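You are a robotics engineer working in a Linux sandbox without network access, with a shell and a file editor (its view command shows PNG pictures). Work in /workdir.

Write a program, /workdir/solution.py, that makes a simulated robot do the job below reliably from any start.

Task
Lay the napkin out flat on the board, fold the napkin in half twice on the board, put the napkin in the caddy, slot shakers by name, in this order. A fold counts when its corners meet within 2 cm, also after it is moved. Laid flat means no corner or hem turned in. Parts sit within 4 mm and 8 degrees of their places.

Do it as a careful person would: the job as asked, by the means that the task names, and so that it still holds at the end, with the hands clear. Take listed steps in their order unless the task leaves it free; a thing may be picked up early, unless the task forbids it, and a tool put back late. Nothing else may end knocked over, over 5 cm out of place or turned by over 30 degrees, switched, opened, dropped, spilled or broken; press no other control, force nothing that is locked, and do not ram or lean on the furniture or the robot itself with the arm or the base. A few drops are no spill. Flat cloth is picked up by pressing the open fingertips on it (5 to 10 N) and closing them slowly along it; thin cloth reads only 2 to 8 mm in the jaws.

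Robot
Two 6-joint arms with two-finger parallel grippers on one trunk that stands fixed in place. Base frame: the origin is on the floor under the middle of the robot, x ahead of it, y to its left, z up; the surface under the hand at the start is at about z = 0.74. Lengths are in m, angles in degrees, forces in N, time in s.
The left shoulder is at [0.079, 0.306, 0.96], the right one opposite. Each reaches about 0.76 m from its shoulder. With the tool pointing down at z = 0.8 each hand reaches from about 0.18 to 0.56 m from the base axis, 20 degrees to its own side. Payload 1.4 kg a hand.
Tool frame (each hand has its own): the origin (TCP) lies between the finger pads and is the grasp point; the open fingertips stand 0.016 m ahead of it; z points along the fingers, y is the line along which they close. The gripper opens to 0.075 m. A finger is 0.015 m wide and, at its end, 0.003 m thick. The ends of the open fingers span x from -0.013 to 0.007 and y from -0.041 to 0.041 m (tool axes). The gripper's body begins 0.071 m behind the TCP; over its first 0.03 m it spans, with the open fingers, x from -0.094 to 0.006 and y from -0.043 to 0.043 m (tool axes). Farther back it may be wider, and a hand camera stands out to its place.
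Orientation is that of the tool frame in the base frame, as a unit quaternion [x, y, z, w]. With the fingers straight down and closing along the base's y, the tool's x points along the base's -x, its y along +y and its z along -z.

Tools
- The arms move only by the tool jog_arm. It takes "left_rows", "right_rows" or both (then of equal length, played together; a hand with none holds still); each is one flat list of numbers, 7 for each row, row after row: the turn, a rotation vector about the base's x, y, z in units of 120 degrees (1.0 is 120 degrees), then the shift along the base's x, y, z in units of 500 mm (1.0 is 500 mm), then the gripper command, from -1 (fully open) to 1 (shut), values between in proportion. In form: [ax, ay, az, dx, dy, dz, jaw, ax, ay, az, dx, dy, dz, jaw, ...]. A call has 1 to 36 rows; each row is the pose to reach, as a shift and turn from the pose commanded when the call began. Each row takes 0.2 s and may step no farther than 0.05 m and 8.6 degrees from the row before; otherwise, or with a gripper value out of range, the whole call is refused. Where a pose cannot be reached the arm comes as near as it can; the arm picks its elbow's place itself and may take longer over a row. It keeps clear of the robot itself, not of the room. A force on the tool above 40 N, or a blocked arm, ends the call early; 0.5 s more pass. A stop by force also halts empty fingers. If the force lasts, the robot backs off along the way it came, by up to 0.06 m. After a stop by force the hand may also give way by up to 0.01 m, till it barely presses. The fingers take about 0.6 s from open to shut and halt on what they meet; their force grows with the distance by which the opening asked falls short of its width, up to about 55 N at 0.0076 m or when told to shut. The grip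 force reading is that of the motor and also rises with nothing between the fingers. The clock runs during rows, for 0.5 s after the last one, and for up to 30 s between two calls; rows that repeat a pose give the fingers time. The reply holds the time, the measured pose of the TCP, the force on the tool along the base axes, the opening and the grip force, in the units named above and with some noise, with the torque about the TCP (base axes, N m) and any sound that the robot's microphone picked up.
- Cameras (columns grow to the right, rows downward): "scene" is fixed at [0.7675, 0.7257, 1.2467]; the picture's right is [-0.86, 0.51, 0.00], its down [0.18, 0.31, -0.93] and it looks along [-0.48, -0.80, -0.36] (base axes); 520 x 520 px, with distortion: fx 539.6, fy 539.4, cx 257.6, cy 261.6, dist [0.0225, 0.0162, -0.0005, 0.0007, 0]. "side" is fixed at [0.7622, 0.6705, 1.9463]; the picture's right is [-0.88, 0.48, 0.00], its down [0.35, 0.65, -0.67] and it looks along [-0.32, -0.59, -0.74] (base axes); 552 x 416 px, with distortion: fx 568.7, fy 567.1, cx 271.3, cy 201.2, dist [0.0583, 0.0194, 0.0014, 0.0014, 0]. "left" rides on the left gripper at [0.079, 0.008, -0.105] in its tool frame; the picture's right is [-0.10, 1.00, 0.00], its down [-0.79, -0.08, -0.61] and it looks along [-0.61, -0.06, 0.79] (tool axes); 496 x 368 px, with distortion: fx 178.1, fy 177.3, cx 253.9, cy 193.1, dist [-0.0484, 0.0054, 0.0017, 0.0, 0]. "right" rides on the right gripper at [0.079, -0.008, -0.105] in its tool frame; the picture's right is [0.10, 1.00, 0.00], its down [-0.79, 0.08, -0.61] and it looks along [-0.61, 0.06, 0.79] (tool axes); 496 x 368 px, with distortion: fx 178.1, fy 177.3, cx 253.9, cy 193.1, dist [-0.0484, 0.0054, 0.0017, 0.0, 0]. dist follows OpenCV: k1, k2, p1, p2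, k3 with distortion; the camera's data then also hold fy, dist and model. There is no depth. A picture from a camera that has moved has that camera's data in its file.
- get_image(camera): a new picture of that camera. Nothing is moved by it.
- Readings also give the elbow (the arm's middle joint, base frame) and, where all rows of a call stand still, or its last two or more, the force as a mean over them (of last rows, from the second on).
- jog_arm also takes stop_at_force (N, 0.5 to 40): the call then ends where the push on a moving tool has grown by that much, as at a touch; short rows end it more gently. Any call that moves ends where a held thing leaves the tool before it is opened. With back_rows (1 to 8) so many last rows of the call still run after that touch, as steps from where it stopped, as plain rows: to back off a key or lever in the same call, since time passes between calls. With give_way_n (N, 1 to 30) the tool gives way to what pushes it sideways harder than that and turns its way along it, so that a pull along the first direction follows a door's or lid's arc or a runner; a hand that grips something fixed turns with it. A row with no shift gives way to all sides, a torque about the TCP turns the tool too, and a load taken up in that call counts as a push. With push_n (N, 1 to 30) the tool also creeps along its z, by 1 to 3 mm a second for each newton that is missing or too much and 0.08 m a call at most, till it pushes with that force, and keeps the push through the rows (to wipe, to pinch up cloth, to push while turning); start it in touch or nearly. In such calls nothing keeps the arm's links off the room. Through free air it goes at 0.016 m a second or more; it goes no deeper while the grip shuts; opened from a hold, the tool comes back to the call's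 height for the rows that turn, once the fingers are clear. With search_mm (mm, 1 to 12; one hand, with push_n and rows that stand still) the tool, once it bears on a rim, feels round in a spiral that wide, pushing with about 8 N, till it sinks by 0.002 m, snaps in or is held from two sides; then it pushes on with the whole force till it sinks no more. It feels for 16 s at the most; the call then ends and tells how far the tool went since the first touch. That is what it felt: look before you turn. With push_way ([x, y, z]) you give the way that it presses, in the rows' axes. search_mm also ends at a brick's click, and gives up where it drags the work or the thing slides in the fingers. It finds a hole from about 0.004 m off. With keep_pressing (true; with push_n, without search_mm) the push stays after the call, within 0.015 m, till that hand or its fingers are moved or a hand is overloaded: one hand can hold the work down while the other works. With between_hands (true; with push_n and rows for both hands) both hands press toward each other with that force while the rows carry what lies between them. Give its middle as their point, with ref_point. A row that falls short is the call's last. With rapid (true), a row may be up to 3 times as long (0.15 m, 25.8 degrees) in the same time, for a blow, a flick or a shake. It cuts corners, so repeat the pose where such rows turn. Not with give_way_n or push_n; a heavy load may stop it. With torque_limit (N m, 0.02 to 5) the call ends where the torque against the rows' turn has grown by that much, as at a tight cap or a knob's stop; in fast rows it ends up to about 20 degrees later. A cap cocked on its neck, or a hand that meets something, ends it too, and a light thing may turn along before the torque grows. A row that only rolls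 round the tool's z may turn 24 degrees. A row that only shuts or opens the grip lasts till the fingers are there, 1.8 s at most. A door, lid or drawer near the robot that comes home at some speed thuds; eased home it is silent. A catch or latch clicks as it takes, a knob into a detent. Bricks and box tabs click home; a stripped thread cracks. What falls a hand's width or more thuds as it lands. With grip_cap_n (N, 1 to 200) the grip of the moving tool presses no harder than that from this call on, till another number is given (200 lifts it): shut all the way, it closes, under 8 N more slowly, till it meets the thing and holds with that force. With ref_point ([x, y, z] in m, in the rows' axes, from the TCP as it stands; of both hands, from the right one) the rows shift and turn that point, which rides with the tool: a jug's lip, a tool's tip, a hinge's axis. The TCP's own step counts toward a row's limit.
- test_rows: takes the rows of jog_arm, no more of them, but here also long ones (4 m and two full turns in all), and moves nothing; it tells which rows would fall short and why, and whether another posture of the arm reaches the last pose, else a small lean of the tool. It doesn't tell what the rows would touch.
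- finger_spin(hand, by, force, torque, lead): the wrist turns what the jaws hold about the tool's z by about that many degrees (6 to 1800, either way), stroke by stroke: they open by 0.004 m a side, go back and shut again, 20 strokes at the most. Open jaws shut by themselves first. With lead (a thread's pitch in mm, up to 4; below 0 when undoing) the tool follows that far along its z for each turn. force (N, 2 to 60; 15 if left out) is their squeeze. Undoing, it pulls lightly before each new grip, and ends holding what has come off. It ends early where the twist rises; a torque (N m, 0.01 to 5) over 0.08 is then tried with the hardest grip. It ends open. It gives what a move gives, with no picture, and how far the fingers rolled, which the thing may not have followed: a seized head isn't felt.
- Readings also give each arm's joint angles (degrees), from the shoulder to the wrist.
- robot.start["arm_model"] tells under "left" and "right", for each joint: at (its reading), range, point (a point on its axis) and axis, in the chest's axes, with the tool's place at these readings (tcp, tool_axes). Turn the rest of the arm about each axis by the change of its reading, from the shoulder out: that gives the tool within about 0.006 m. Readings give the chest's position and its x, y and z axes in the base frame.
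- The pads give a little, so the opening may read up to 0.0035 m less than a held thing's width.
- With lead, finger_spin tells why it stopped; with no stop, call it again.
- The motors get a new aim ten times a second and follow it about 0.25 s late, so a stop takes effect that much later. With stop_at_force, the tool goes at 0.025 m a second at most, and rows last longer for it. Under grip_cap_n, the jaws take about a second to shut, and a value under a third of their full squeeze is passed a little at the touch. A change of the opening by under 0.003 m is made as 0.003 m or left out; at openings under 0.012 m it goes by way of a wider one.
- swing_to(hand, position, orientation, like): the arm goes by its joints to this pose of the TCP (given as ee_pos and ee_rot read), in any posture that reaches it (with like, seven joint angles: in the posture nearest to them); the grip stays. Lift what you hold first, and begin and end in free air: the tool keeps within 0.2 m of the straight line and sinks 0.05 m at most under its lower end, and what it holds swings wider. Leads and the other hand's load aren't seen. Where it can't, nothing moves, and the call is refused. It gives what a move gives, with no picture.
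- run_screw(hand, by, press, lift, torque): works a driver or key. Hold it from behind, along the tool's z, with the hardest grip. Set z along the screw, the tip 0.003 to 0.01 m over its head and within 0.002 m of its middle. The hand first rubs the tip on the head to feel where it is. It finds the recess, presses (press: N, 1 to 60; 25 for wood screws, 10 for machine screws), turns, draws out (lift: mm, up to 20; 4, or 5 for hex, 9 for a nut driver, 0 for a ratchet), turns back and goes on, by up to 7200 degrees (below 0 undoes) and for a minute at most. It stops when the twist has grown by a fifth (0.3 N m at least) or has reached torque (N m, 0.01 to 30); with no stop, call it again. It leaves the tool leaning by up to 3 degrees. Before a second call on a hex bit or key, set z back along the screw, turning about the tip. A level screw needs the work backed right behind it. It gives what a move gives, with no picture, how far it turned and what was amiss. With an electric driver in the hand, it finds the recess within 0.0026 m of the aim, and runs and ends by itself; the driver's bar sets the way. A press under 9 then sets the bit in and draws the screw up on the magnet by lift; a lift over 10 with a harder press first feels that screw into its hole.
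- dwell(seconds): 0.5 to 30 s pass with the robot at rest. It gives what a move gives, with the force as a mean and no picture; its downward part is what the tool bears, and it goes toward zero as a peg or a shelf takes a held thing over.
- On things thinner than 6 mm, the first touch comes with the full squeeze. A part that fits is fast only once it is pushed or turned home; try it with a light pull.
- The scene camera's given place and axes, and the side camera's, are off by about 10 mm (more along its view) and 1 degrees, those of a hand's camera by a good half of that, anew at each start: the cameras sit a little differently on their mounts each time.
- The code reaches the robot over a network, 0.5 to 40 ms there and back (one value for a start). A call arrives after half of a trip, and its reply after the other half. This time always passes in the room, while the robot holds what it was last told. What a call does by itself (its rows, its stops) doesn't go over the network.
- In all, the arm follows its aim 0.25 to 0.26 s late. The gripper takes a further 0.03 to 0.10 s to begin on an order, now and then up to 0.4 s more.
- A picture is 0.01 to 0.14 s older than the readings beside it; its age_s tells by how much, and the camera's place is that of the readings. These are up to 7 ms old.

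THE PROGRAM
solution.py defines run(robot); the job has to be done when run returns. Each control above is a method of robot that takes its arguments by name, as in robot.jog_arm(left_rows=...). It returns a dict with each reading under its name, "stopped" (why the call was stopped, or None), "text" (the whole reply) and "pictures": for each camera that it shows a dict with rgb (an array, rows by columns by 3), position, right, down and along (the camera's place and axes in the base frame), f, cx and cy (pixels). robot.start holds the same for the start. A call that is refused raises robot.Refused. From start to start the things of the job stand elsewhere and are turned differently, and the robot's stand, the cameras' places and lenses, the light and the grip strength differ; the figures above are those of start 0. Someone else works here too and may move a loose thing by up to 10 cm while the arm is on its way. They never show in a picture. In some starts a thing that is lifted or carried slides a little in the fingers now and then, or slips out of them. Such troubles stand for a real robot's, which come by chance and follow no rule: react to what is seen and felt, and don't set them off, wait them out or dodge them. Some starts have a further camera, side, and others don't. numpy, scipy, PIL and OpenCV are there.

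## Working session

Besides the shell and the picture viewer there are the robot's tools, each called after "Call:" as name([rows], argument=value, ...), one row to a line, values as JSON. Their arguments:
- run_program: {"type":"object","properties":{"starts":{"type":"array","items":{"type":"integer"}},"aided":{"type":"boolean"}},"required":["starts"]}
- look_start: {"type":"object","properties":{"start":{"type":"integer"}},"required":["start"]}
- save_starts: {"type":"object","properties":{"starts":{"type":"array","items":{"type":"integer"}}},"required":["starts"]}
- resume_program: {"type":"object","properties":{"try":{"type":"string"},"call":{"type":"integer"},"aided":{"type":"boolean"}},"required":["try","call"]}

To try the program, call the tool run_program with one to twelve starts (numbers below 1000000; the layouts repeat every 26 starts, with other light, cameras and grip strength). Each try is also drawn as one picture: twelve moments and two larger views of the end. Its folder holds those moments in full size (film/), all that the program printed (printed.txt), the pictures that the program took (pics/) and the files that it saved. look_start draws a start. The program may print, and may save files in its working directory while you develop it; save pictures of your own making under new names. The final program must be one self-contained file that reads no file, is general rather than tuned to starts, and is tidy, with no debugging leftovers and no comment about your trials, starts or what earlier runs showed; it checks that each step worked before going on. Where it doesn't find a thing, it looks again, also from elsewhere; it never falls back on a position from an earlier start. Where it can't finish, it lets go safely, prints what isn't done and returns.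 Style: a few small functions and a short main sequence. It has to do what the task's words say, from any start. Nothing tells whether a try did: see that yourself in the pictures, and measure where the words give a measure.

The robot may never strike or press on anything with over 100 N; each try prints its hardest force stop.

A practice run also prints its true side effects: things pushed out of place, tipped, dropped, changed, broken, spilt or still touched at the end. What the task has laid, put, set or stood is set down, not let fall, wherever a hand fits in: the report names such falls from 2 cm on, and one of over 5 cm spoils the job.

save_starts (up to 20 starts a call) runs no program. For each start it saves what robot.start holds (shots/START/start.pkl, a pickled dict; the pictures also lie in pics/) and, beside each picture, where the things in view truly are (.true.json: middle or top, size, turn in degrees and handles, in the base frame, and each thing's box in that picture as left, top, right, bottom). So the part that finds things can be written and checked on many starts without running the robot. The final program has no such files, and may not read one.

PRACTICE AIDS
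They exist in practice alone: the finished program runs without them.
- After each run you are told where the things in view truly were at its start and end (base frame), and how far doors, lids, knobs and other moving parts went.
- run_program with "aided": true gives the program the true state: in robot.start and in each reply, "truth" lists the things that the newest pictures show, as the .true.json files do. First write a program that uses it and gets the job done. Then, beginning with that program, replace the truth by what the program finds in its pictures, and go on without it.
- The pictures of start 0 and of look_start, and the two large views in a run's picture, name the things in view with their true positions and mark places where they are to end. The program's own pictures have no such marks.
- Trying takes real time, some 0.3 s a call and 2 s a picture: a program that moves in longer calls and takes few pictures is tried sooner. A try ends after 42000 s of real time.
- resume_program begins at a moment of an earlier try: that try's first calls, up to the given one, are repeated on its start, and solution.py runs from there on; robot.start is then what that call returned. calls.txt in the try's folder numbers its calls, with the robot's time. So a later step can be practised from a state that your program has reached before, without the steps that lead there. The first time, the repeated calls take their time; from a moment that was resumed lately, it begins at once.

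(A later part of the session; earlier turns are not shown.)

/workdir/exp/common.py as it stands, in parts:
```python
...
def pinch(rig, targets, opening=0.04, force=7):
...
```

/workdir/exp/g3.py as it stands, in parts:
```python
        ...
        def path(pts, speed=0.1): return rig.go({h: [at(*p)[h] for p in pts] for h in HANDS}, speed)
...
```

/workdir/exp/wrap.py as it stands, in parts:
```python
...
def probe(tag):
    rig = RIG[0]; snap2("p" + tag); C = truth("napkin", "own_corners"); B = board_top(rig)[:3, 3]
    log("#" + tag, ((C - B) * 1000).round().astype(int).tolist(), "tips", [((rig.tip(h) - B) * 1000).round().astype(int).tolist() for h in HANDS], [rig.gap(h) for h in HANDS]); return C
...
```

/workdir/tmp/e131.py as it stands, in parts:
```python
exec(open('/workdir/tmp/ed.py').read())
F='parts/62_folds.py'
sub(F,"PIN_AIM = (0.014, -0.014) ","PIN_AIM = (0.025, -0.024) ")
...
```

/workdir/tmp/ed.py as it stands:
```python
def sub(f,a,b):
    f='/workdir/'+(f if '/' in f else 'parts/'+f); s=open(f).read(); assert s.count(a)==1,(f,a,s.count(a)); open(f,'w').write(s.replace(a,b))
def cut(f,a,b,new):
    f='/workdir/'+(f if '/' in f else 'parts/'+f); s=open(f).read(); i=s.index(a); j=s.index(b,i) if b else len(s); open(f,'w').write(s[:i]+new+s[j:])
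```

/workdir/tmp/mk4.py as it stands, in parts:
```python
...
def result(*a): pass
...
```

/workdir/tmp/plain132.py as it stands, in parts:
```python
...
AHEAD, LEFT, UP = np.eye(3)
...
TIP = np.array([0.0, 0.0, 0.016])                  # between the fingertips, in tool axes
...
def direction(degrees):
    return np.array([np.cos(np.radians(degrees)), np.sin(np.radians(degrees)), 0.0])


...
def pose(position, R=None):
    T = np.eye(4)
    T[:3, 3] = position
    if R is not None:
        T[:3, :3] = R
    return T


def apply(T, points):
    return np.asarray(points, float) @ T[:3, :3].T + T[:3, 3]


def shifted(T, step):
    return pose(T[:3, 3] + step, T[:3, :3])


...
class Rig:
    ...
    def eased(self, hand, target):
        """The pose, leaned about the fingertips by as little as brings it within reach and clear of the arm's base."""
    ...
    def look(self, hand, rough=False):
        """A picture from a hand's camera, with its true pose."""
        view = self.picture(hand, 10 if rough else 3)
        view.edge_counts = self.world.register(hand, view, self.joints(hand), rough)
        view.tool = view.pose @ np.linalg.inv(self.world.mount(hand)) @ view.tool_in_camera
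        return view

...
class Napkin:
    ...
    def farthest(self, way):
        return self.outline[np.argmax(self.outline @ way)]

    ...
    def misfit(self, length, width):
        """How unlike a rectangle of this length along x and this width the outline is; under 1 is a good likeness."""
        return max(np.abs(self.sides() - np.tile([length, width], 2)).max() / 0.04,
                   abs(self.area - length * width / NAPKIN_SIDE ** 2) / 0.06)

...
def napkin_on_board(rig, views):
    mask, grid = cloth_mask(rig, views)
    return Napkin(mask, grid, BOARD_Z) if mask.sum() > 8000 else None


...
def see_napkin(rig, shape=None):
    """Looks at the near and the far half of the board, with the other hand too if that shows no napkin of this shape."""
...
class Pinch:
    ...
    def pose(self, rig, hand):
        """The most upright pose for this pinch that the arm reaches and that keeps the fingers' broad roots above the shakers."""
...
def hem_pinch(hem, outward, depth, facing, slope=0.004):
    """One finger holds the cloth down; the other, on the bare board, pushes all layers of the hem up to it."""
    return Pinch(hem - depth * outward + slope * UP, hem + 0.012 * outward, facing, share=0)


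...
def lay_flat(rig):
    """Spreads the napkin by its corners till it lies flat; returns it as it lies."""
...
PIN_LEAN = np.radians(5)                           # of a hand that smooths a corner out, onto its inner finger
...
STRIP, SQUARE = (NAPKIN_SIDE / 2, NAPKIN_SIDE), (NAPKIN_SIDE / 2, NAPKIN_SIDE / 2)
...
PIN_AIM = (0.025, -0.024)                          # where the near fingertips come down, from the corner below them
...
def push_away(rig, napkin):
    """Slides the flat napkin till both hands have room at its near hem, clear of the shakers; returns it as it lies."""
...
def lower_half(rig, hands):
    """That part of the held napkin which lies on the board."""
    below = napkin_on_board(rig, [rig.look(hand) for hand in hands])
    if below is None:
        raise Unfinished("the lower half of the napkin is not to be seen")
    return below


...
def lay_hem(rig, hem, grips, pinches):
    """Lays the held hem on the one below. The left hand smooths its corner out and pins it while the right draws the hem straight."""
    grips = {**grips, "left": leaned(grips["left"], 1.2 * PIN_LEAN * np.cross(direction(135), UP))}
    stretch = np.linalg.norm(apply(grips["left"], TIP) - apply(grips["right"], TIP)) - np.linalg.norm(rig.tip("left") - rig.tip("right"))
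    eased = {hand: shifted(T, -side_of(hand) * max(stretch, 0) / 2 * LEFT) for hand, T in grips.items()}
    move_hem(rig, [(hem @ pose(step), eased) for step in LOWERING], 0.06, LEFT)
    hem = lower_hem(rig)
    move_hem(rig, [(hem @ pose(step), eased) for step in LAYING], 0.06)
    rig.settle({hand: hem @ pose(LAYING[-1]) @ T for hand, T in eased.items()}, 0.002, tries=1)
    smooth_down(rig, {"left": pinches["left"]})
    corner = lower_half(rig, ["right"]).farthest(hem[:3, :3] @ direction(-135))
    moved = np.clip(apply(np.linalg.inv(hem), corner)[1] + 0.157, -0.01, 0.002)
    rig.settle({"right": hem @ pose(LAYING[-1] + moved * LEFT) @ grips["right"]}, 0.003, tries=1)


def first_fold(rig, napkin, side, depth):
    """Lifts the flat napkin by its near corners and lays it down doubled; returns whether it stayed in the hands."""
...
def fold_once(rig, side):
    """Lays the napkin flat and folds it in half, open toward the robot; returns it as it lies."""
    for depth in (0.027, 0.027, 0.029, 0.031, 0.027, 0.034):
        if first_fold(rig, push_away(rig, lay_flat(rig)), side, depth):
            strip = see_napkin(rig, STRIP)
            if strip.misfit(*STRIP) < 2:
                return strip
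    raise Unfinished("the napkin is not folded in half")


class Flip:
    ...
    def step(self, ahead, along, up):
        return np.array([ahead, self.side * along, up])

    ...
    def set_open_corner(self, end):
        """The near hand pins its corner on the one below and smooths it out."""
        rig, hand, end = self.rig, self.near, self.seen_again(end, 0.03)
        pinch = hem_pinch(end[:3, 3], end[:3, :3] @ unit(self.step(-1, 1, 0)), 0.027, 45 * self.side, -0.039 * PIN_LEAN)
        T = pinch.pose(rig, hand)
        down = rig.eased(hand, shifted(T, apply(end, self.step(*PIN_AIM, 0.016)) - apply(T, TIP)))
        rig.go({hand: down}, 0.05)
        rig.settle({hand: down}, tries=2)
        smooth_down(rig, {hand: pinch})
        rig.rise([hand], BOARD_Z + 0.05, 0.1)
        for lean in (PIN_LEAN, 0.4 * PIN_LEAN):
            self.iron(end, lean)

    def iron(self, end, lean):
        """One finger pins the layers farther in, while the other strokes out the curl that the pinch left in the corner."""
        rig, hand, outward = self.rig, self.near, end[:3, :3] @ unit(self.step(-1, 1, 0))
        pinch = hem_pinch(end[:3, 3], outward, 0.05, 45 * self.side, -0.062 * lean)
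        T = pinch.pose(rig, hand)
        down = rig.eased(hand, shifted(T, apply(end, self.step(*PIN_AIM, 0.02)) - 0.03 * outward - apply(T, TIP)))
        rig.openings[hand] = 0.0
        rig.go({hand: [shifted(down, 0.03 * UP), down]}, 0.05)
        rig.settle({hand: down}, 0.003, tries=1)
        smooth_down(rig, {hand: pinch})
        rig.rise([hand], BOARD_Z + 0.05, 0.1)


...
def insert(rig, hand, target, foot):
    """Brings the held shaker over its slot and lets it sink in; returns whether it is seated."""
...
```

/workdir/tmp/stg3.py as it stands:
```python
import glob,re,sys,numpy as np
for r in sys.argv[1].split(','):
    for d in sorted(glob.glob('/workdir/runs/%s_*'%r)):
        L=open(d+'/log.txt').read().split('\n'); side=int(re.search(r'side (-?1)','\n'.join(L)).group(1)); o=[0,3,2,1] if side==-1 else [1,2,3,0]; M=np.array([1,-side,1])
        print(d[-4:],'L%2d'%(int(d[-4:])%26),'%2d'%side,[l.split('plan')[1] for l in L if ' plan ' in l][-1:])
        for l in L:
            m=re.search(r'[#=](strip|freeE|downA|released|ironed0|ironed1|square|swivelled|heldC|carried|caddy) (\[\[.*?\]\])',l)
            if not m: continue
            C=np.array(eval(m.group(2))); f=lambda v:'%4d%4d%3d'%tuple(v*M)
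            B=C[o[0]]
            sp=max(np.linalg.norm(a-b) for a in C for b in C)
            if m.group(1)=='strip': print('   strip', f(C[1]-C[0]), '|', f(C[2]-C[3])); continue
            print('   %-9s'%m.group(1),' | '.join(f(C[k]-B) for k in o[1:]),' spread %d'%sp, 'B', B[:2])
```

```bash
cd /workdir; cat exp/r11.py; cat exp/wrap.py | head -60; grep -n "def probe" -A14 -r dev exp/base.py exp/wrap.py | head -50; grep -n "def restore" -A22 -r dev | head -50
```

```text
def clock(): log("clock", time.strftime("%H:%M:%S"), round(time.process_time()))
def experiment(robot):
    log("V"); WALL[0] = time.time() + 41 * 60; CAP[0] = 330; clock()
    rig = Rig(robot); survey(rig); RIG[:] = [rig]
    side = 1 if board_top(rig)[1, 3] > 0.02 else -1; log("side", side)
    n = fold_once(rig, side); clock(); CAP[0] = 400
    n = fold_again(rig, n, side); clock(); CAP[0] = 460
    TAG[0] = "carry"; put_in_caddy(rig, n, side)
    log("in caddy", mm(apply(np.linalg.inv(compartment(rig)), truth_now(rig)))); clock()
def probe_shaker(*a): pass
AID = [True]
def note(rig, tag, views, napkin=None, point=None):
    C = None
    line = ""
    if SPY[0].truth:
        C = truth("napkin", "own_corners"); B = board_top(rig)[:3, 3]
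        err = [int(1000 * np.linalg.norm((C - p)[:, :2], axis=1).min()) for p in napkin.corners] if napkin else None
        line = "z%s open %.2f err %s" % (((C - B)[:, 2] * 1000).round().astype(int), truth("napkin", "lies_open"), np.array(err))
    if napkin: log("@" + tag[:6], line, "A%.2f" % napkin.area, (napkin.sides() * 1000).astype(int), "a%s" % napkin.angles().astype(int))
    pickle.dump(dict(views=[dict(v.__dict__, rgb=v.rgb.astype(np.float16), free=v.free.astype(np.uint8)) for v in views], state=rig.world.state, C=C, open=truth("napkin", "lies_open") if C is not None else 0), open("k%03d_%s.pkl" % (SPY[0].n, tag), "wb"))
    z = BOARD_Z if point is None else point[2]
    g = Grid(board_top(rig)[:3, 3] if point is None else point, (0.44, 0.44) if point is None else (0.3, 0.3), 0.001); P = [g.picture(v, z + 0.002) for v in views]
    w = [s * (1e-6 + np.exp(-np.linalg.norm(g.xy - v.place[:2] - [0.05, 0], axis=-1) / 0.01 + 20)) for (c, s), v in zip(P, views)]
    im = np.clip(sum(c * k[..., None] for (c, s), k in zip(P, w)) / (sum(w)[..., None] + 1e-12), 0, 255).astype(np.uint8)[..., ::-1].copy()
    for c in [] if C is None else C: cv2.circle(im, tuple(int(k) for k in g.cell(c)[::-1]), 4, (0, 255, 0), 1)
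    for c in napkin.corners if napkin else []: cv2.circle(im, tuple(int(k) for k in g.cell(c)[::-1]), 2, (255, 255, 0), -1)
    cv2.imwrite("s%03d_%s.png" % (SPY[0].n, tag), im[::-1, ::-1]); checkpoint(rig)
TAG = ["start"]
_nob = napkin_on_board
def napkin_on_board(rig, views):
    n = _nob(rig, views); RIG[:] = [rig]; note(rig, TAG[0], views, n); return n
_pick_up = pick_up
ROCK = []
def rocked(rig, axes): ROCK.append([round(float(a @ rig.reading[h + "_torque"]) * 100) for h, a in axes.items()] + [round(rig.reading[h + "_contact_force"][2]) for h in axes])
def pick_up(rig, pinches, *a, **k):
    ROCK[:] = []; ok = _pick_up(rig, pinches, *a, **k); log("rock", np.array(ROCK).T.tolist())
    log("pick", ok, [(h[0], "t%d" % round(np.degrees(np.arccos(-p.pose(rig, h)[2, 2]))), ((rig.tip(h) - p.middle - p.drift * p.bite)[:2] * 1000).round().astype(int).tolist(), rig.gap(h)) for h, p in pinches.items()])
    return ok
def tagged(name):
    f = globals()[name]
    def g(*a, **k):
        TAG[0] = name[:11]; return f(*a, **k)
    globals()[name] = g
for name in ("draw_corners_out", "unroll_corner", "first_fold", "push_away", "second_fold"): tagged(name)

def peeked(rig, hand, seen, spot, outward, both):
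    snap2("peek", hand); C = truth("napkin", "own_corners"); near = np.argsort(np.linalg.norm((C - spot)[:, :2], axis=1))[:2]
    really = (C[near, 2] - BOARD_Z).min() > 0.025
    log("peek", both, really, seen and round(1000 * (seen.farthest(outward) - spot) @ outward), mm(C[near] - rig.tip(hand)), rig.gap(hand)); return both
def closed_truly(rig):
    return round(heading_of(truth("napkin") - truth("napkin", "own_corners").mean(0)))
def mm(v): return (np.asarray(v) * 1000).round().astype(int).tolist()
def snap2(tag, cam="scene"):
    im = SPY[0].get_image(camera=cam)["pictures"][cam]
    if cam != "scene":
        return cv2.imwrite("s%03d_%s.png" % (SPY[0].n, tag), cv2.resize(im["rgb"][10:330, 94:414], (440, 440))[..., ::-1])
    v = View(im); u = v.project(truth("napkin", "own_corners").mean(0) + 0.02 * UP).astype(int)
    a = np.pad(im["rgb"], ((120, 120), (120, 120), (0, 0)))[u[1]:u[1] + 240, u[0]:u[0] + 240]
    if a.size: cv2.imwrite("s%03d_%s.png" % (SPY[0].n, tag), cv2.resize(a, (440, 440))[..., ::-1])
def probe(tag):
    rig = RIG[0]; snap2("p" + tag); C = truth("napkin", "own_corners"); B = board_top(rig)[:3, 3]
    log("#" + tag, ((C - B) * 1000).round().astype(int).tolist(), "tips", [((rig.tip(h) - B) * 1000).round().astype(int).tolist() for h in HANDS], [rig.gap(h) for h in HANDS]); return C
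def result(rig, tag):
    C = truth_now(rig); D = ((C - board_top(rig)[:3, 3]) * 1000).round().astype(int)
    order = min(([0, 1, 2, 3], [0, 3, 1, 2], [0, 2, 1, 3]), key=lambda o: np.linalg.norm(D[o[0]] - D[o[1]]) + np.linalg.norm(D[o[2]] - D[o[3]]))
    log("=" + tag, D.tolist(), "pairs", [(D[order[k]] - D[order[k + 1]]).tolist() for k in (0, 2)], "spread", spread(C), "open", truth("napkin", "lies_open"), "top", int(1000 * (truth("napkin", "top_z") - BOARD_Z)))

def shaker_truth(rig):
    SPY[0].get_image(camera="scene"); return {t["name"].split()[0]: t for t in SPY[0].truth if t["name"].endswith("shaker")}
def in_caddy(p):
exp/wrap.py:50:def probe(tag):
exp/wrap.py-51-    rig = RIG[0]; snap2("p" + tag); C = truth("napkin", "own_corners"); B = board_top(rig)[:3, 3]
exp/wrap.py-52-    log("#" + tag, ((C - B) * 1000).round().astype(int).tolist(), "tips", [((rig.tip(h) - B) * 1000).round().astype(int).tolist() for h in HANDS], [rig.gap(h) for h in HANDS]); return C
exp/wrap.py-53-def result(rig, tag):
exp/wrap.py-54-    C = truth_now(rig); D = ((C - board_top(rig)[:3, 3]) * 1000).round().astype(int)
exp/wrap.py-55-    order = min(([0, 1, 2, 3], [0, 3, 1, 2], [0, 2, 1, 3]), key=lambda o: np.linalg.norm(D[o[0]] - D[o[1]]) + np.linalg.norm(D[o[2]] - D[o[3]]))
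exp/wrap.py-56-    log("=" + tag, D.tolist(), "pairs", [(D[order[k]] - D[order[k + 1]]).tolist() for k in (0, 2)], "spread", spread(C), "open", truth("napkin", "lies_open"), "top", int(1000 * (truth("napkin", "top_z") - BOARD_Z)))
exp/wrap.py-57-
exp/wrap.py-58-def shaker_truth(rig):
exp/wrap.py-59-    SPY[0].get_image(camera="scene"); return {t["name"].split()[0]: t for t in SPY[0].truth if t["name"].endswith("shaker")}
exp/wrap.py-60-def in_caddy(p):
exp/wrap.py-61-    c = [t for t in SPY[0].truth + SPY[0].start.get("truth", []) if t["name"] == "caddy"][0]; o = np.array(c["top"]) + [0.036, 0, -0.006] if "top" in c else np.array(c["centre"]) - [0, 0, 0.015]
exp/wrap.py-62-    return np.array(p) - o
exp/wrap.py-63-def held_truth():
exp/wrap.py-64-    S = [t for t in SPY[0].truth if t["name"].endswith("shaker")]
dev/debug.py:45:def restore(robot, path, start):
dev/debug.py-46-    class R0: pass
dev/debug.py-47-    d, state, covariance, extra = pickle.load(open(path, "rb"))
dev/debug.py-48-    r0 = R0(); r0.start = extra.get("start") or pickle.load(open("/workdir/shots/%d/start.pkl" % start, "rb")); LIGHT[0] = dict(r0.start, pictures={})
dev/debug.py-49-    rig = Rig(r0); rig.world.state, rig.world.covariance = state, covariance
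dev/debug.py-50-    if extra.get("boards"): SPY[0].boards = extra["boards"]
dev/debug.py-51-    rig.__dict__.update(d); rig.robot = robot
dev/debug.py-52-    RIG[:] = [rig]
dev/debug.py-53-    if 'left_ee_pos' in robot.start: rig.reading = robot.start
dev/debug.py-54-    return rig, extra
dev/debug.py-55-def run(robot):
dev/debug.py-56-    SPY[0] = Spy(robot); LIGHT[0] = dict(robot.start, pictures={})
dev/debug.py-57-    try: experiment(SPY[0])
dev/debug.py-58-    except Exception: log(traceback.format_exc())
dev/debug.py-59-    finally: pickle.dump(SPY[0].calls, open("calls.pkl", "wb"))
```

```bash
cd /workdir; python3 tmp/stg3.py 131 2>&1 | cut -c1-120 | sed -n 86,135p; python3 - <<'P'
import cv2, numpy as np, glob
d='runs/131_start3448/'
ims=[cv2.resize(cv2.imread(d+f),(440,440)) for f in ('s177_preleased.png','s183_psmoothed.png','s186_pironed0.png','s195_pironed1.png')]
fs=sorted(glob.glob(d+'pics/*right.png'))
print([f.split('/')[-1] for f in fs][-12:])
fl=sorted(glob.glob(d+'pics/*left.png'))
print([f.split('/')[-1] for f in fl][-12:])
for s in (10000,10001,10004,10005):
    print(s,[f.split('/')[-1] for f in sorted(glob.glob('runs/132_start%d/pics/*.png'%s))][-3:])
ims.append(cv2.resize(cv2.imread(d+'s200_square.png'),(440,440)))
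ims.append(cv2.resize(cv2.imread(d+'s229_pcarried.png'),(440,440)))
cv2.imwrite('tmp/v.png',np.vstack([np.hstack(ims[:3]),np.hstack(ims[3:])]))
P
sed -n 176,204p runs/131_start3448/calls.txt | cut -c1-150; grep -n "ironed\|smoothed\|pinned\|released" runs/131_start3448/log.txt | tail -9
```

```text
3448 L16 -1 []
   strip   31 316  0 |   23 306 -3
   freeE        9   6  9 |   22  21 22 |   29  14 20  spread 37 B [-110 -102]
   downA        8   4  6 |   33  25 20 |   38  17 15  spread 45 B [-117  -96]
   released     8   3  5 |    5   0 15 |   31  13 20  spread 39 B [-115  -93]
   ironed0      7   3  1 |    0  -1  6 |    7   1 15  spread 16 B [-105  -81]
   ironed1      7   3  1 |   -1  -1  6 |    4   2 15  spread 15 B [-133  -98]
   square       7   3  1 |   -1  -1  6 |    4   2 15  spread 15 B [-133  -98]
   swivelled    5  -6  1 |   -2   1  7 |    3  -3 15  spread 15 B [-137    7]
   heldC        5  -6  1 |   -1   3  6 |    4  -2 14  spread 14 B [-133    4]
   carried     -2  -7  2 |   -2   2  7 |   -2  -5 15  spread 15 B [ -69 -263]
   caddy       -2  -7  2 |   -2   2  6 |   -2  -5 15  spread 15 B [ -68 -263]
3451 L19  1 []
   strip   18-314  0 |   13-304  4
   freeE        4   6  4 |   27  17 27 |   26  11 36  spread 45 B [-117   54]
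   downA        5   7  4 |   33  21 22 |   38  17 30  spread 51 B [-121   48]
   released     3   6  1 |   10   9 11 |   10  -1 13  spread 17 B [-116   41]
   ironed0      2   6  1 |    4   9  9 |   -5   6 16  spread 17 B [-108   27]
   ironed1      2   6  0 |   -3   7 10 |  -10   4 18  spread 21 B [-122   37]
   square       2   6  0 |   -3   7 10 |  -10   4 18  spread 21 B [-122   37]
   swivelled   -3   5  0 |   -7   3 10 |  -10  -5 18  spread 21 B [-89  72]
   heldC       -3   5  0 |   -7   2 10 |  -12  -5 18  spread 22 B [-84  70]
3452 L20 -1 []
   strip    4 319  0 |    1 304 -9
   freeE        2   7  9 |   13  22 29 |   22  20 21  spread 38 B [-148 -119]
   downA        3   7  8 |   21  30 30 |   24  25 18  spread 47 B [-150 -120]
   released    -1   7  6 |   -1   0 18 |    7  19 14  spread 24 B [-144 -119]
   ironed0      0   6  2 |   -3  -6  6 |    3   7  8  spread 14 B [-138 -106]
   ironed1     -1   6  2 |   -3  -6  5 |    0   4  6  spread 12 B [-150 -118]
   square       0   6  2 |   -2  -6  5 |    0   4  6  spread 12 B [-151 -118]
   swivelled    7   0  2 |   -5   2  6 |    5  -1  6  spread 12 B [-135   14]
   heldC        5   0  2 |   -7   4  5 |    4  -1  6  spread 13 B [-121   14]
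   carried      3  -4  2 |   -2   8  6 |    2  -3  6  spread 13 B [ -16 -268]
   caddy        3  -4  2 |   -2   9  6 |    2  -2  6  spread 14 B [ -16 -268]
3456 L24 -1 []
   strip   25 314  0 |   15 300-10
   freeE       14   7 11 |   35   8 27 |   30  18 22  spread 44 B [-102 -119]
   downA       14   6 10 |   42  14 21 |   35  23 16  spread 49 B [-107 -119]
   released    13   5  8 |   15 -15  7 |   33  32 22  spread 52 B [-107 -119]
   ironed0     10   5  2 |   16 -17  0 |    2   5  3  spread 26 B [-102 -119]
   ironed1      9   5  2 |   14 -16  0 |   -5   5  3  spread 28 B [-121 -130]
   square       9   5  2 |   14 -16  0 |   -5   5  3  spread 28 B [-121 -130]
   swivelled    7  -6  3 |  -13 -16  0 |    3   6  3  spread 27 B [-114   -6]
   heldC        7  -7  4 |  -13 -15  0 |    4   6  4  spread 27 B [-109  -13]
   carried     -2  -9  3 |  -16  10  3 |    3  -1  5  spread 23 B [ -44 -263]
   caddy       -3  -9  3 |  -16  10  2 |    3   0  4  spread 23 B [ -44 -263]
['153_right.png', '176_right.png', '177_right.png', '181_right.png', '188_right.png', '194_right.png', '222_right.png', '224_right.png', '236_right.png', '238_right.png', '241_right.png', '260_right.png']
['000_left.png', '002_left.png', '003_left.png', '006_left.png', '008_left.png', '010_left.png', '090_left.png', '112_left.png', '115_left.png', '158_left.png', '162_left.png']
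10000 ['519_right.png', '528_right.png', '530_right.png']
10001 ['638_right.png', '646_right.png', '648_right.png']
10004 ['520_right.png', '528_right.png', '530_right.png']
10005 ['615_right.png', '623_right.png', '626_right.png']
176 216.2 s jog_arm
177 216.2 s get_image
178 218.8 s jog_arm
179 219.5 s jog_arm
180 221.7 s jog_arm
181 221.7 s get_image
182 224.0 s jog_arm
183 224.0 s get_image
184 225.2 s jog_arm
185 225.9 s jog_arm
186 225.9 s get_image
187 228.1 s jog_arm
188 228.8 s jog_arm
189 231.0 s jog_arm
190 231.0 s get_image
191 233.3 s jog_arm
192 233.3 s get_image
193 234.5 s jog_arm
194 235.2 s jog_arm
195 235.3 s get_image
196 236.6 s jog_arm
197 240.2 s jog_arm
198 240.2 s get_image
199 242.1 s jog_arm
200 242.1 s get_image
201 242.9 s get_image
202 246.2 s jog_arm
203 246.9 s jog_arm
204 249.1 s jog_arm
67:[172 212s] #pinned [[-118, -96, 1], [-79, -79, 7], [-84, -71, 12], [-109, -92, 8]] tips [[90, 20, 126], [-77, -80, 6]] [0.0299, 0.002]
68:[174 214s] #smoothed [[-114, -92, 1], [-74, -74, 15], [-104, -91, 21], [-105, -89, 7]] tips [[90, 20, 126], [-86, -85, 5]] [0.0299, 0.0394]
69:[177 216s] #released [[-115, -93, 1], [-84, -80, 21], [-110, -93, 16], [-107, -90, 6]] tips [[90, 20, 126], [-98, -92, 50]] [0.0299, 0.0394]
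70:[181 222s] #pinned [[-115, -93, 1], [-84, -81, 21], [-110, -93, 16], [-107, -90, 6]] tips [[90, 20, 126], [-53, -65, 4]] [0.0299, 0.0]
71:[183 224s] #smoothed [[-102, -81, 1], [-93, -78, 17], [-102, -82, 8], [-95, -78, 2]] tips [[90, 20, 126], [-67, -73, 5]] [0.0299, 0.0626]
72:[186 226s] #ironed0 [[-105, -81, 1], [-98, -80, 16], [-105, -82, 7], [-98, -78, 2]] tips [[90, 20, 126], [-82, -83, 51]] [0.0299, 0.0626]
73:[190 231s] #pinned [[-105, -81, 1], [-96, -78, 20], [-105, -82, 9], [-98, -78, 3]] tips [[90, 20, 126], [-54, -65, 4]] [0.0299, 0.0]
74:[192 233s] #smoothed [[-123, -92, 1], [-115, -90, 19], [-123, -92, 9], [-116, -88, 3]] tips [[90, 20, 126], [-57, -65, 6]] [0.0299, 0.0615]
75:[195 235s] #ironed1 [[-133, -98, 1], [-129, -96, 16], [-134, -99, 7], [-126, -95, 2]] tips [[90, 20, 126], [-83, -81, 50]] [0.0299, 0.0619]
```

View /workdir/tmp/v.png

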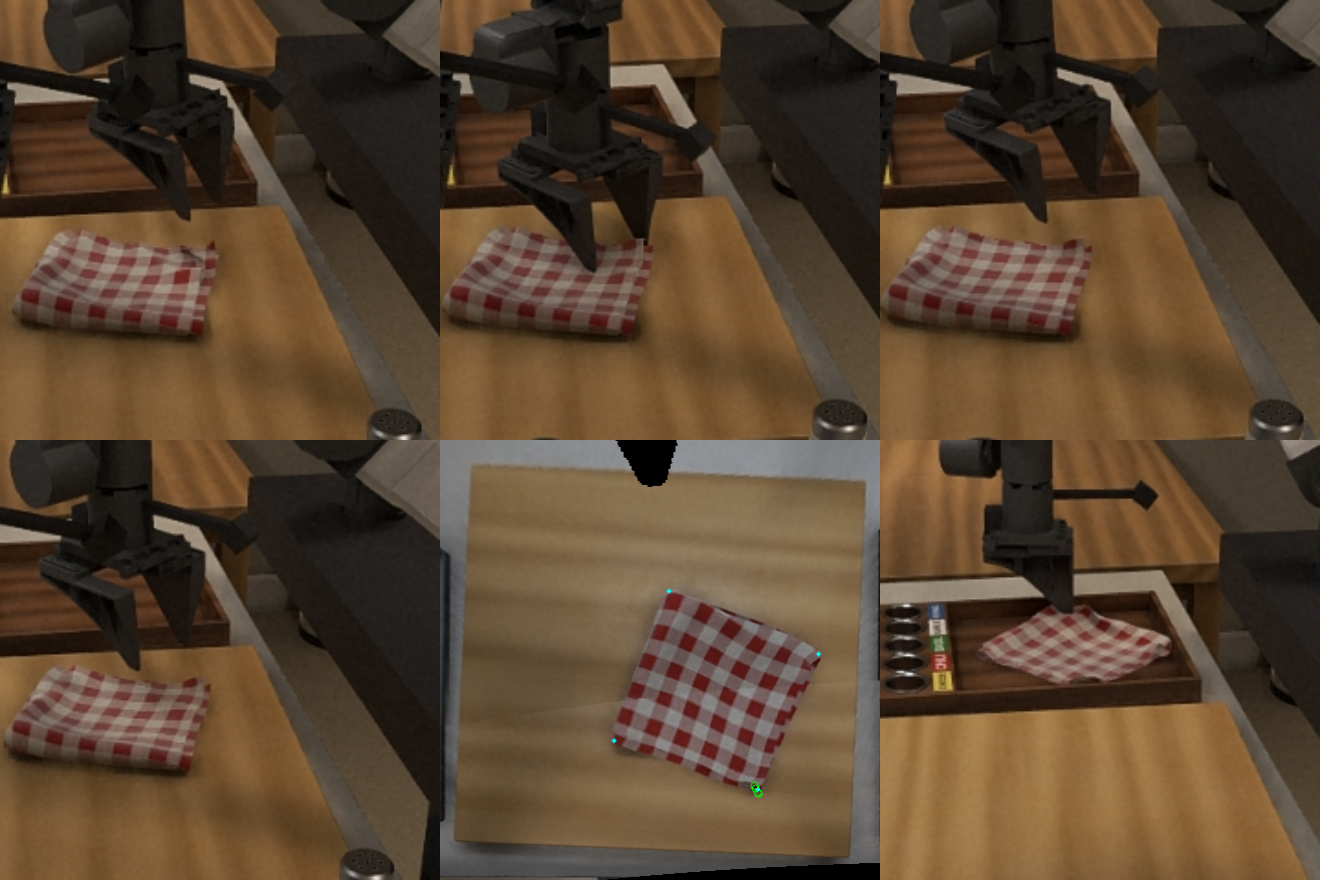

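```bash
cd /workdir; rm -rf parts_old132; cp -r parts parts_old132; python3 - <<'P'
import sys; sys.path.insert(0,'tmp')
from ed import sub
f='parts/62_folds.py'
sub(f,'''    corner = lower_half(rig, ["right"]).farthest(hem[:3, :3] @ direction(-135))
    moved = np.clip(apply(np.linalg.inv(hem), corner)[1] + 0.157, -0.01, 0.002); log("moved", mm(apply(np.linalg.inv(hem), corner)))
''','''    below, moved = napkin_on_board(rig, [rig.look("right")]), 0
    if below is not None:
        corner = below.farthest(hem[:3, :3] @ direction(-135))
        moved = np.clip(apply(np.linalg.inv(hem), corner)[1] + 0.157, -0.01, 0.002)
''')
sub(f,'''        for lean in (PIN_LEAN, 0.4 * PIN_LEAN):
            self.iron(end, lean); probe("ironed%d" % (lean < PIN_LEAN))

    def iron(self, end, lean):
''','''        for aside in (0, 0.008, -0.008):
            self.iron(end, aside); probe("ironed")

    def iron(self, end, aside):
''')
sub(f,'''        pinch = hem_pinch(end[:3, 3], outward, 0.05, 45 * self.side, -0.062 * lean)
        T = pinch.pose(rig, hand)
        down = rig.eased(hand, shifted(T, apply(end, self.step(*PIN_AIM, 0.02)) - 0.03 * outward - apply(T, TIP)))
''','''        pinch = hem_pinch(end[:3, 3], outward, 0.061, 45 * self.side, -0.073 * PIN_LEAN)
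        T = pinch.pose(rig, hand)
        pin = apply(end, self.step(*PIN_AIM, 0.02)) - 0.03 * outward + aside * np.cross(UP, outward)
        down = rig.eased(hand, shifted(T, pin - apply(T, TIP)))
''')
sub(f,'''        if first_fold(rig, push_away(rig, lay_flat(rig)), side, depth):
            TAG[0] = "strip"
            strip = see_napkin(rig, STRIP); result(rig, "strip")
            if strip.misfit(*STRIP) < 2:
                return strip
''','''        held = first_fold(rig, push_away(rig, lay_flat(rig)), side, depth); TAG[0] = "strip"
        strip = see_napkin(rig, STRIP if held else None); result(rig, "strip")
        if strip.misfit(*STRIP) < (2 if held else 1):
            return strip
''')
P
grep -n "def see_napkin" -A32 parts/50_napkin_sight.py | head -70; grep -n "def misfit" -A10 parts/50_napkin_sight.py; grep -n "def jog" -A22 parts/40_rig.py; python3 tmp/strip.py solution.py; diff tmp/plain132.py solution.py
```

```text
118:def see_napkin(rig, shape=None):
119-    """Looks at the near and the far half of the board, with the other hand too if that shows no napkin of this shape."""
120-    rig.world.loosen()
121-    board, seen = board_top(rig), []
122-    hand = rig.nearer(board[:3, 3])
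123-    for hand in (hand, other(hand)):
124-        rig.openings[hand] = 0.0
125-        napkin = napkin_on_board(rig, [rig.look_at(hand, apply(board, x * AHEAD), 0.96, 0) for x in (-0.085, 0.09)])
126-        if napkin and (shape is None or napkin.misfit(*shape) < 1):
127-            return napkin
128-        seen += [napkin] if napkin else []
129-    if not seen:
130-        raise Unfinished("the napkin is not to be seen on the board")
131-    return min(seen, key=lambda napkin: napkin.misfit(*shape))
132-
133-
134:def see_napkin_at_caddy(rig):
135-    """Finds the folded napkin by its red squares, in the caddy or on the way there."""
136-    rig.world.loosen()
137-    middle = compartment(rig)[:3, 3]
138-    grid, checks = Grid(middle + 0.2 * LEFT, (0.5, 0.8), 0.001), False
139-    hand = rig.nearer(middle)
140-    rig.openings[hand] = 0.0
141-    for y in (0, 0.25):
142-        rgb, seen = grid.picture(rig.look_at(hand, middle + y * LEFT, 0.97, 0), BOARD_Z)
143-        local = apply(np.linalg.inv(compartment(rig)), np.dstack([grid.xy, np.zeros(grid.shape)]))
144-        labels = (local[..., 0] > COMPARTMENT_SIZE[0] / 2 - 0.005) & (np.abs(local[..., 1]) < CADDY_SIZE[1] / 2)
145-        rgb = cv2.blur(rgb, (3, 3))
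146-        value, red, yellow = tones(rgb)
147-        deep_red = (value > 30) & (red > np.maximum(0.65, 2.5 * yellow))
148-        checks = checks | reshape_mask((is_check(rgb) | deep_red) & seen & ~labels, cv2.MORPH_OPEN, 3)
149-        mask = reshape_mask(checks, cv2.MORPH_CLOSE, 16)
150-        if mask.sum() > 12000:
151-            return Napkin(mask, grid, BOARD_Z)
152-    raise Unfinished("the folded napkin is not to be seen")
81:    def misfit(self, length, width):
82-        """How unlike a rectangle of this length along x and this width the outline is; under 1 is a good likeness."""
83-        return max(np.abs(self.sides() - np.tile([length, width], 2)).max() / 0.04,
84-                   abs(self.area - length * width / NAPKIN_SIDE ** 2) / 0.06)
85-
86-    def is_flat(self):
87-        """Whether no corner or hem is turned in."""
88-        return self.area > 0.92 and (self.shortfalls() < HEM_PLAY).all() and self.angles().max() < 108
89-
90-
91-def cloth_mask(rig, views):
82:    def jog(self, steps, **options):
83-        """Plays rows of (shift and turn, opening) for each hand; returns why they ended early, if they did."""
84-        self.openings.update({hand: hand_steps[-1][1] for hand, hand_steps in steps.items()})
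85-        self.reading = self.robot.jog_arm(**rows_of(steps), **options)
86-        return self.reading["stopped"]
87-
88-    def outset(self, hand, taut):
89-        """The pose from which a move is reckoned: it makes up for what the last one fell short by, but not along taut cloth."""
90-        T = self.read_pose(hand)
91-        return T if taut is None else shifted(T, taut * (taut @ (self.aims[hand] - T)[:3, 3]))
92-
93-    def route(self, paths, speed, taut):
94-        """Each hand's poses, as read, at the outset and after each row of the way through its path."""
95-        paths = {hand: [self.outset(hand, taut)] +
96-                 [self.as_read(hand, self.eased(hand, T)) for T in np.reshape(path, (-1, 4, 4))] for hand, path in paths.items()}
97-        poses = {hand: path[:1] for hand, path in paths.items()}
98-        for k in range(1, len(next(iter(paths.values())))):
99-            legs = {hand: path[k - 1:k + 1] for hand, path in paths.items()}
100-            count = max(max(np.linalg.norm(twist_between(A, B)[:3]) / (0.2 * speed),
101-                            np.linalg.norm(twist_between(A, B)[3:]) / 0.135) for A, B in legs.values())
102-            for hand, (A, B) in legs.items():
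103-                poses[hand] += [nudged(A, share * twist_between(A, B)) for share in np.linspace(0, 1, int(count) + 2)[1:]]
104-        return poses
1157,1158c1157,1160
<     corner = lower_half(rig, ["right"]).farthest(hem[:3, :3] @ direction(-135))
<     moved = np.clip(apply(np.linalg.inv(hem), corner)[1] + 0.157, -0.01, 0.002)
---
>     below, moved = napkin_on_board(rig, [rig.look("right")]), 0
>     if below is not None:
>         corner = below.farthest(hem[:3, :3] @ direction(-135))
>         moved = np.clip(apply(np.linalg.inv(hem), corner)[1] + 0.157, -0.01, 0.002)
1186,1189c1188,1191
<         if first_fold(rig, push_away(rig, lay_flat(rig)), side, depth):
<             strip = see_napkin(rig, STRIP)
<             if strip.misfit(*STRIP) < 2:
<                 return strip
---
>         held = first_fold(rig, push_away(rig, lay_flat(rig)), side, depth)
>         strip = see_napkin(rig, STRIP if held else None)
>         if strip.misfit(*STRIP) < (2 if held else 1):
>             return strip
1335,1336c1337,1338
<         for lean in (PIN_LEAN, 0.4 * PIN_LEAN):
<             self.iron(end, lean)
---
>         for aside in (0, 0.008, -0.008):
>             self.iron(end, aside)
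1338c1340
<     def iron(self, end, lean):
---
>     def iron(self, end, aside):
1341c1343
<         pinch = hem_pinch(end[:3, 3], outward, 0.05, 45 * self.side, -0.062 * lean)
---
>         pinch = hem_pinch(end[:3, 3], outward, 0.061, 45 * self.side, -0.073 * PIN_LEAN)
1343c1345,1346
<         down = rig.eased(hand, shifted(T, apply(end, self.step(*PIN_AIM, 0.02)) - 0.03 * outward - apply(T, TIP)))
---
>         pin = apply(end, self.step(*PIN_AIM, 0.02)) - 0.03 * outward + aside * np.cross(UP, outward)
>         down = rig.eased(hand, shifted(T, pin - apply(T, TIP)))
undefined set()
unused []
```

```bash
cd /workdir; grep -n "def rows_of" -A10 parts/*.py | cut -c1-190; head -30 tmp/mk6.py | cut -c1-200; timeout 70 python3 tmp/mk6.py 22,23 2>&1 | tail -12 | cut -c1-250; python3 tmp/strip.py solution.py; cp solution.py tmp/plain133.py
```

```text
parts/40_rig.py:12:def rows_of(steps):
parts/40_rig.py-13-    """Each hand's steps of (shift and turn, opening) in the units of the robot's rows."""
parts/40_rig.py-14-    return {hand + "_rows": [float(value) for twist, opening in hand_steps for value in
parts/40_rig.py-15-                             (*np.degrees(twist[3:]) / 120, *twist[:3] / 0.5, 1 - 2 * min(opening / FULL_OPENING, 1))]
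parts/40_rig.py-16-            for hand, hand_steps in steps.items()}
parts/40_rig.py-17-
parts/40_rig.py-18-
parts/40_rig.py-19-def other(hand):
parts/40_rig.py-20-    return HANDS[hand == "left"]
parts/40_rig.py-21-
parts/40_rig.py-22-
s=open('/workdir/tmp/mk4.py').read().replace("0.055 else -1,0.027,0)","0.02 else -1,0.027)").replace("0.055","0.02")
s=s.replace("TAG=[0]","""TAG=[0]
def after_(flip,end):
    flip.iron(end,0.05,np.radians(5)); probe("i0"); flip.iron(end,0.058,np.radians(2.5)); probe("i1")
def corner_near(rig,view,p,out,reach): return p
""")
exec(s)
22 [ 0.457 -0.111] 146s 37s [[351,12,762],[276,12,762],[376,12,762]] un[l0 r0] [[351,12,762],[276,12,762],[376,12,762]] un[l0 r0] [[580,-217,762],[580,-127,762]] un[l0 r18] [[580,-217,762],[580,-127,762]] un[l0 r18] placed[l11 r0] pinned[l11 r0] smoo
23 [ 0.346 -0.262] 151s 54s [[292,-156,762],[292,-71,762],[292,-171,762]] un[l0 r0] [[292,-156,762],[292,-71,762],[292,-171,762]] un[l0 r0] [[519,-385,762],[527,-385,762],[427,-385,762]] un[l0 r0] [[519,-385,762],[527,-385,762],[427,-385,762]] un[l0 
undefined set()
unused []
```

Call:
run_program(starts=[10006,10007,10008,10009,10010,10011], aided=false)

```text
start 10006: the program ran to its end; ended at 647 s after 483 calls; force stops 0; side effects: none; picture: runs/133_start10006/film.png
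truly, at the start (base frame, m): napkin middle [0.46, -0.122, 0.775], its own corners [[0.611, -0.167, 0.776], [0.546, 0.018, 0.763], [0.326, -0.133, 0.763], [0.382, -0.263, 0.763]], 44% lying open; board top [0.457, -0.111, 0.762], turned -88.0 degrees; caddy top [0.403, -0.47, 0.746], turned -90.0 degrees; cheese shaker middle [0.534, 0.148, 0.788], turned -69.0 degrees; chili shaker middle [0.409, 0.229, 0.788], turned -87.0 degrees; basil shaker middle [0.555, 0.253, 0.788], turned 16.0 degrees; garlic shaker middle [0.277, 0.186, 0.778], turned 125.0 degrees; fennel shaker middle [0.472, 0.225, 0.788], turned -28.0 degrees; board middle [0.457, -0.111, 0.751], turned -88.0 degrees; shaker stand middle [0.446, 0.201, 0.753], turned -89.0 degrees; caddy middle [0.439, -0.47, 0.755], turned -90.0 degrees
truly, at the end (base frame, m): napkin middle [0.398, -0.479, 0.75], its own corners [[0.38, -0.366, 0.747], [0.39, -0.377, 0.754], [0.385, -0.374, 0.761], [0.385, -0.374, 0.748]], 26% lying open; board top [0.457, -0.111, 0.762], turned -88.0 degrees; caddy top [0.403, -0.47, 0.746], turned -90.0 degrees; cheese shaker middle [0.573, -0.372, 0.784], turned 153.0 degrees; chili shaker middle [0.576, -0.42, 0.784], turned 140.0 degrees; basil shaker middle [0.575, -0.471, 0.784], turned -129.0 degrees; garlic shaker middle [0.575, -0.519, 0.784], turned 20.0 degrees; fennel shaker middle [0.576, -0.568, 0.784], turned -162.0 degrees; caddy middle [0.439, -0.47, 0.755], turned -90.0 degrees; shaker stand middle [0.446, 0.201, 0.753], turned -89.0 degrees

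start 10007: the program ran to its end; ended at 603 s after 463 calls; force stops 0; side effects: none; picture: runs/133_start10007/film.png
truly, at the start (base frame, m): napkin middle [0.338, -0.255, 0.775], its own corners [[0.468, -0.34, 0.776], [0.452, -0.145, 0.763], [0.223, -0.241, 0.763], [0.226, -0.37, 0.763]], 43% lying open; board top [0.346, -0.262, 0.762], turned -90.0 degrees; caddy top [0.303, -0.62, 0.746], turned -90.0 degrees; cheese shaker middle [0.412, 0.017, 0.788], turned 111.0 degrees; chili shaker middle [0.247, 0.064, 0.788], turned -58.0 degrees; basil shaker middle [0.423, 0.079, 0.788], turned -49.0 degrees; garlic shaker middle [0.302, 0.03, 0.788], turned -96.0 degrees; fennel shaker middle [0.365, 0.115, 0.788], turned 113.0 degrees; shaker stand middle [0.376, 0.062, 0.753], turned -96.0 degrees; board middle [0.346, -0.262, 0.751], turned -90.0 degrees; caddy middle [0.339, -0.62, 0.755], turned -90.0 degrees
truly, at the end (base frame, m): napkin middle [0.308, -0.628, 0.75], its own corners [[0.327, -0.521, 0.747], [0.327, -0.528, 0.761], [0.319, -0.523, 0.754], [0.33, -0.53, 0.748]], 26% lying open; board top [0.346, -0.262, 0.762], turned -90.0 degrees; caddy top [0.303, -0.62, 0.746], turned -90.0 degrees; cheese shaker middle [0.475, -0.523, 0.784], turned 10.0 degrees; chili shaker middle [0.475, -0.572, 0.784], turned 161.0 degrees; basil shaker middle [0.475, -0.621, 0.784], turned -163.0 degrees; garlic shaker middle [0.476, -0.669, 0.784], turned 153.0 degrees; fennel shaker middle [0.475, -0.719, 0.784], turned 1.0 degrees; caddy middle [0.339, -0.62, 0.755], turned -90.0 degrees; board middle [0.346, -0.262, 0.751], turned -90.0 degrees

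start 10008: the program ran to its end; ended at 760 s after 613 calls; force stops 0; side effects: none; picture: runs/133_start10008/film.png
truly, at the start (base frame, m): napkin middle [0.417, -0.034, 0.775], its own corners [[0.573, -0.043, 0.777], [0.469, 0.119, 0.763], [0.308, -0.076, 0.763], [0.371, -0.189, 0.763]], 44% lying open; board top [0.408, -0.01, 0.762], turned -93.0 degrees; caddy top [0.353, -0.37, 0.746], turned -90.0 degrees; cheese shaker middle [0.508, 0.284, 0.788], turned 159.0 degrees; chili shaker middle [0.364, 0.374, 0.788], turned -96.0 degrees; basil shaker middle [0.514, 0.372, 0.788], turned 139.0 degrees; garlic shaker middle [0.317, 0.296, 0.788], turned 148.0 degrees; fennel shaker middle [0.438, 0.349, 0.788], turned -14.0 degrees; board middle [0.408, -0.01, 0.751], turned -93.0 degrees; shaker stand middle [0.454, 0.324, 0.753], turned -96.0 degrees; caddy middle [0.389, -0.37, 0.755], turned -90.0 degrees
truly, at the end (base frame, m): napkin middle [0.359, -0.388, 0.75], its own corners [[0.427, -0.302, 0.747], [0.421, -0.303, 0.754], [0.429, -0.298, 0.748], [0.417, -0.307, 0.748]], 26% lying open; board top [0.408, -0.01, 0.762], turned -93.0 degrees; caddy top [0.353, -0.37, 0.746], turned -90.0 degrees; cheese shaker middle [0.525, -0.272, 0.784], turned 18.0 degrees; chili shaker middle [0.525, -0.322, 0.784], turned 100.0 degrees; basil shaker middle [0.525, -0.371, 0.784], turned -27.0 degrees; garlic shaker middle [0.525, -0.42, 0.784], turned 1.0 degrees; fennel shaker middle [0.525, -0.469, 0.784], turned -172.0 degrees; caddy middle [0.389, -0.37, 0.755], turned -90.0 degrees; shaker stand middle [0.454, 0.324, 0.753], turned -96.0 degrees

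start 10009: the program ran to its end; ended at 673 s after 513 calls; force stops 0; side effects: none; picture: runs/133_start10009/film.png
truly, at the start (base frame, m): napkin middle [0.479, -0.06, 0.775], its own corners [[0.634, -0.089, 0.776], [0.557, 0.085, 0.763], [0.371, -0.084, 0.763], [0.416, -0.204, 0.763]], 44% lying open; board top [0.462, -0.062, 0.762], turned -91.0 degrees; caddy top [0.403, -0.42, 0.746], turned -90.0 degrees; cheese shaker middle [0.543, 0.182, 0.788], turned -176.0 degrees; chili shaker middle [0.274, 0.322, 0.778], turned 86.0 degrees; basil shaker middle [0.51, 0.324, 0.788], turned -107.0 degrees; garlic shaker middle [0.382, 0.193, 0.788], turned 72.0 degrees; fennel shaker middle [0.469, 0.234, 0.788], turned 12.0 degrees; board middle [0.462, -0.062, 0.751], turned -91.0 degrees; shaker stand middle [0.467, 0.264, 0.753], turned -93.0 degrees; caddy middle [0.439, -0.42, 0.755], turned -90.0 degrees
truly, at the end (base frame, m): napkin middle [0.395, -0.432, 0.75], its own corners [[0.385, -0.324, 0.747], [0.393, -0.332, 0.765], [0.385, -0.331, 0.767], [0.386, -0.327, 0.749]], 26% lying open; board top [0.462, -0.062, 0.762], turned -91.0 degrees; caddy top [0.403, -0.42, 0.746], turned -90.0 degrees; cheese shaker middle [0.574, -0.323, 0.784], turned 60.0 degrees; chili shaker middle [0.574, -0.372, 0.784], turned -29.0 degrees; basil shaker middle [0.576, -0.42, 0.784], turned 121.0 degrees; garlic shaker middle [0.575, -0.468, 0.784], turned -44.0 degrees; fennel shaker middle [0.575, -0.519, 0.784], turned -103.0 degrees; caddy middle [0.439, -0.42, 0.755], turned -90.0 degrees; shaker stand middle [0.467, 0.264, 0.753], turned -93.0 degrees

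start 10010: the program ran to its end; ended at 546 s after 413 calls; force stops 0; side effects: none; picture: runs/133_start10010/film.png
truly, at the start (base frame, m): napkin middle [0.439, -0.191, 0.775], its own corners [[0.584, -0.25, 0.775], [0.532, -0.057, 0.763], [0.321, -0.192, 0.763], [0.351, -0.325, 0.763]], 45% lying open; board top [0.41, -0.222, 0.762], turned -89.0 degrees; caddy top [0.353, -0.57, 0.746], turned -90.0 degrees; cheese shaker middle [0.553, 0.094, 0.778], turned 83.0 degrees; chili shaker middle [0.3, 0.094, 0.788], turned 155.0 degrees; basil shaker middle [0.451, 0.136, 0.788], turned 156.0 degrees; garlic shaker middle [0.352, 0.026, 0.788], turned -140.0 degrees; fennel shaker middle [0.382, 0.163, 0.788], turned 89.0 degrees; board middle [0.41, -0.222, 0.751], turned -89.0 degrees; shaker stand middle [0.356, 0.102, 0.753], turned -83.0 degrees; caddy middle [0.389, -0.57, 0.755], turned -90.0 degrees
truly, at the end (base frame, m): napkin middle [0.352, -0.577, 0.75], its own corners [[0.359, -0.466, 0.747], [0.365, -0.475, 0.757], [0.352, -0.475, 0.761], [0.363, -0.478, 0.748]], 27% lying open; board top [0.41, -0.222, 0.762], turned -89.0 degrees; caddy top [0.353, -0.57, 0.746], turned -90.0 degrees; cheese shaker middle [0.525, -0.473, 0.784], turned -46.0 degrees; chili shaker middle [0.524, -0.521, 0.784], turned 58.0 degrees; basil shaker middle [0.526, -0.57, 0.784], turned 48.0 degrees; garlic shaker middle [0.523, -0.619, 0.784], turned 126.0 degrees; fennel shaker middle [0.523, -0.669, 0.784], turned -12.0 degrees; caddy middle [0.389, -0.57, 0.755], turned -90.0 degrees; board middle [0.41, -0.222, 0.751], turned -89.0 degrees

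start 10011: the program ran to its end; ended at 738 s after 552 calls; force stops 0; side effects: none; picture: runs/133_start10011/film.png
truly, at the start (base frame, m): napkin middle [0.496, -0.012, 0.775], its own corners [[0.64, -0.062, 0.776], [0.584, 0.123, 0.763], [0.383, -0.027, 0.764], [0.418, -0.154, 0.763]], 43% lying open; board top [0.502, -0.015, 0.762], turned -91.0 degrees; caddy top [0.453, -0.37, 0.746], turned -90.0 degrees; cheese shaker middle [0.559, 0.274, 0.788], turned -91.0 degrees; chili shaker middle [0.401, 0.349, 0.788], turned -55.0 degrees; basil shaker middle [0.656, 0.322, 0.778], turned 171.0 degrees; garlic shaker middle [0.388, 0.241, 0.788], turned -71.0 degrees; fennel shaker middle [0.476, 0.354, 0.788], turned 112.0 degrees; board middle [0.502, -0.015, 0.751], turned -91.0 degrees; shaker stand middle [0.47, 0.316, 0.753], turned -91.0 degrees; caddy middle [0.489, -0.37, 0.755], turned -90.0 degrees
truly, at the end (base frame, m): napkin middle [0.449, -0.382, 0.751], its own corners [[0.449, -0.278, 0.747], [0.459, -0.28, 0.764], [0.455, -0.276, 0.758], [0.462, -0.28, 0.747]], 27% lying open; board top [0.502, -0.015, 0.762], turned -91.0 degrees; caddy top [0.453, -0.37, 0.746], turned -90.0 degrees; cheese shaker middle [0.65, 0.282, 0.758], turned -126.0 degrees; chili shaker middle [0.624, -0.321, 0.784], turned -149.0 degrees; basil shaker middle [0.625, -0.272, 0.784], turned 83.0 degrees; garlic shaker middle [0.624, -0.419, 0.784], turned -160.0 degrees; fennel shaker middle [0.623, -0.469, 0.784], turned -3.0 degrees; caddy middle [0.489, -0.37, 0.755], turned -90.0 degrees; shaker stand middle [0.47, 0.316, 0.753], turned -91.0 degrees
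Stopped because not in their slots: basil. Not done: slot the shakers.
```

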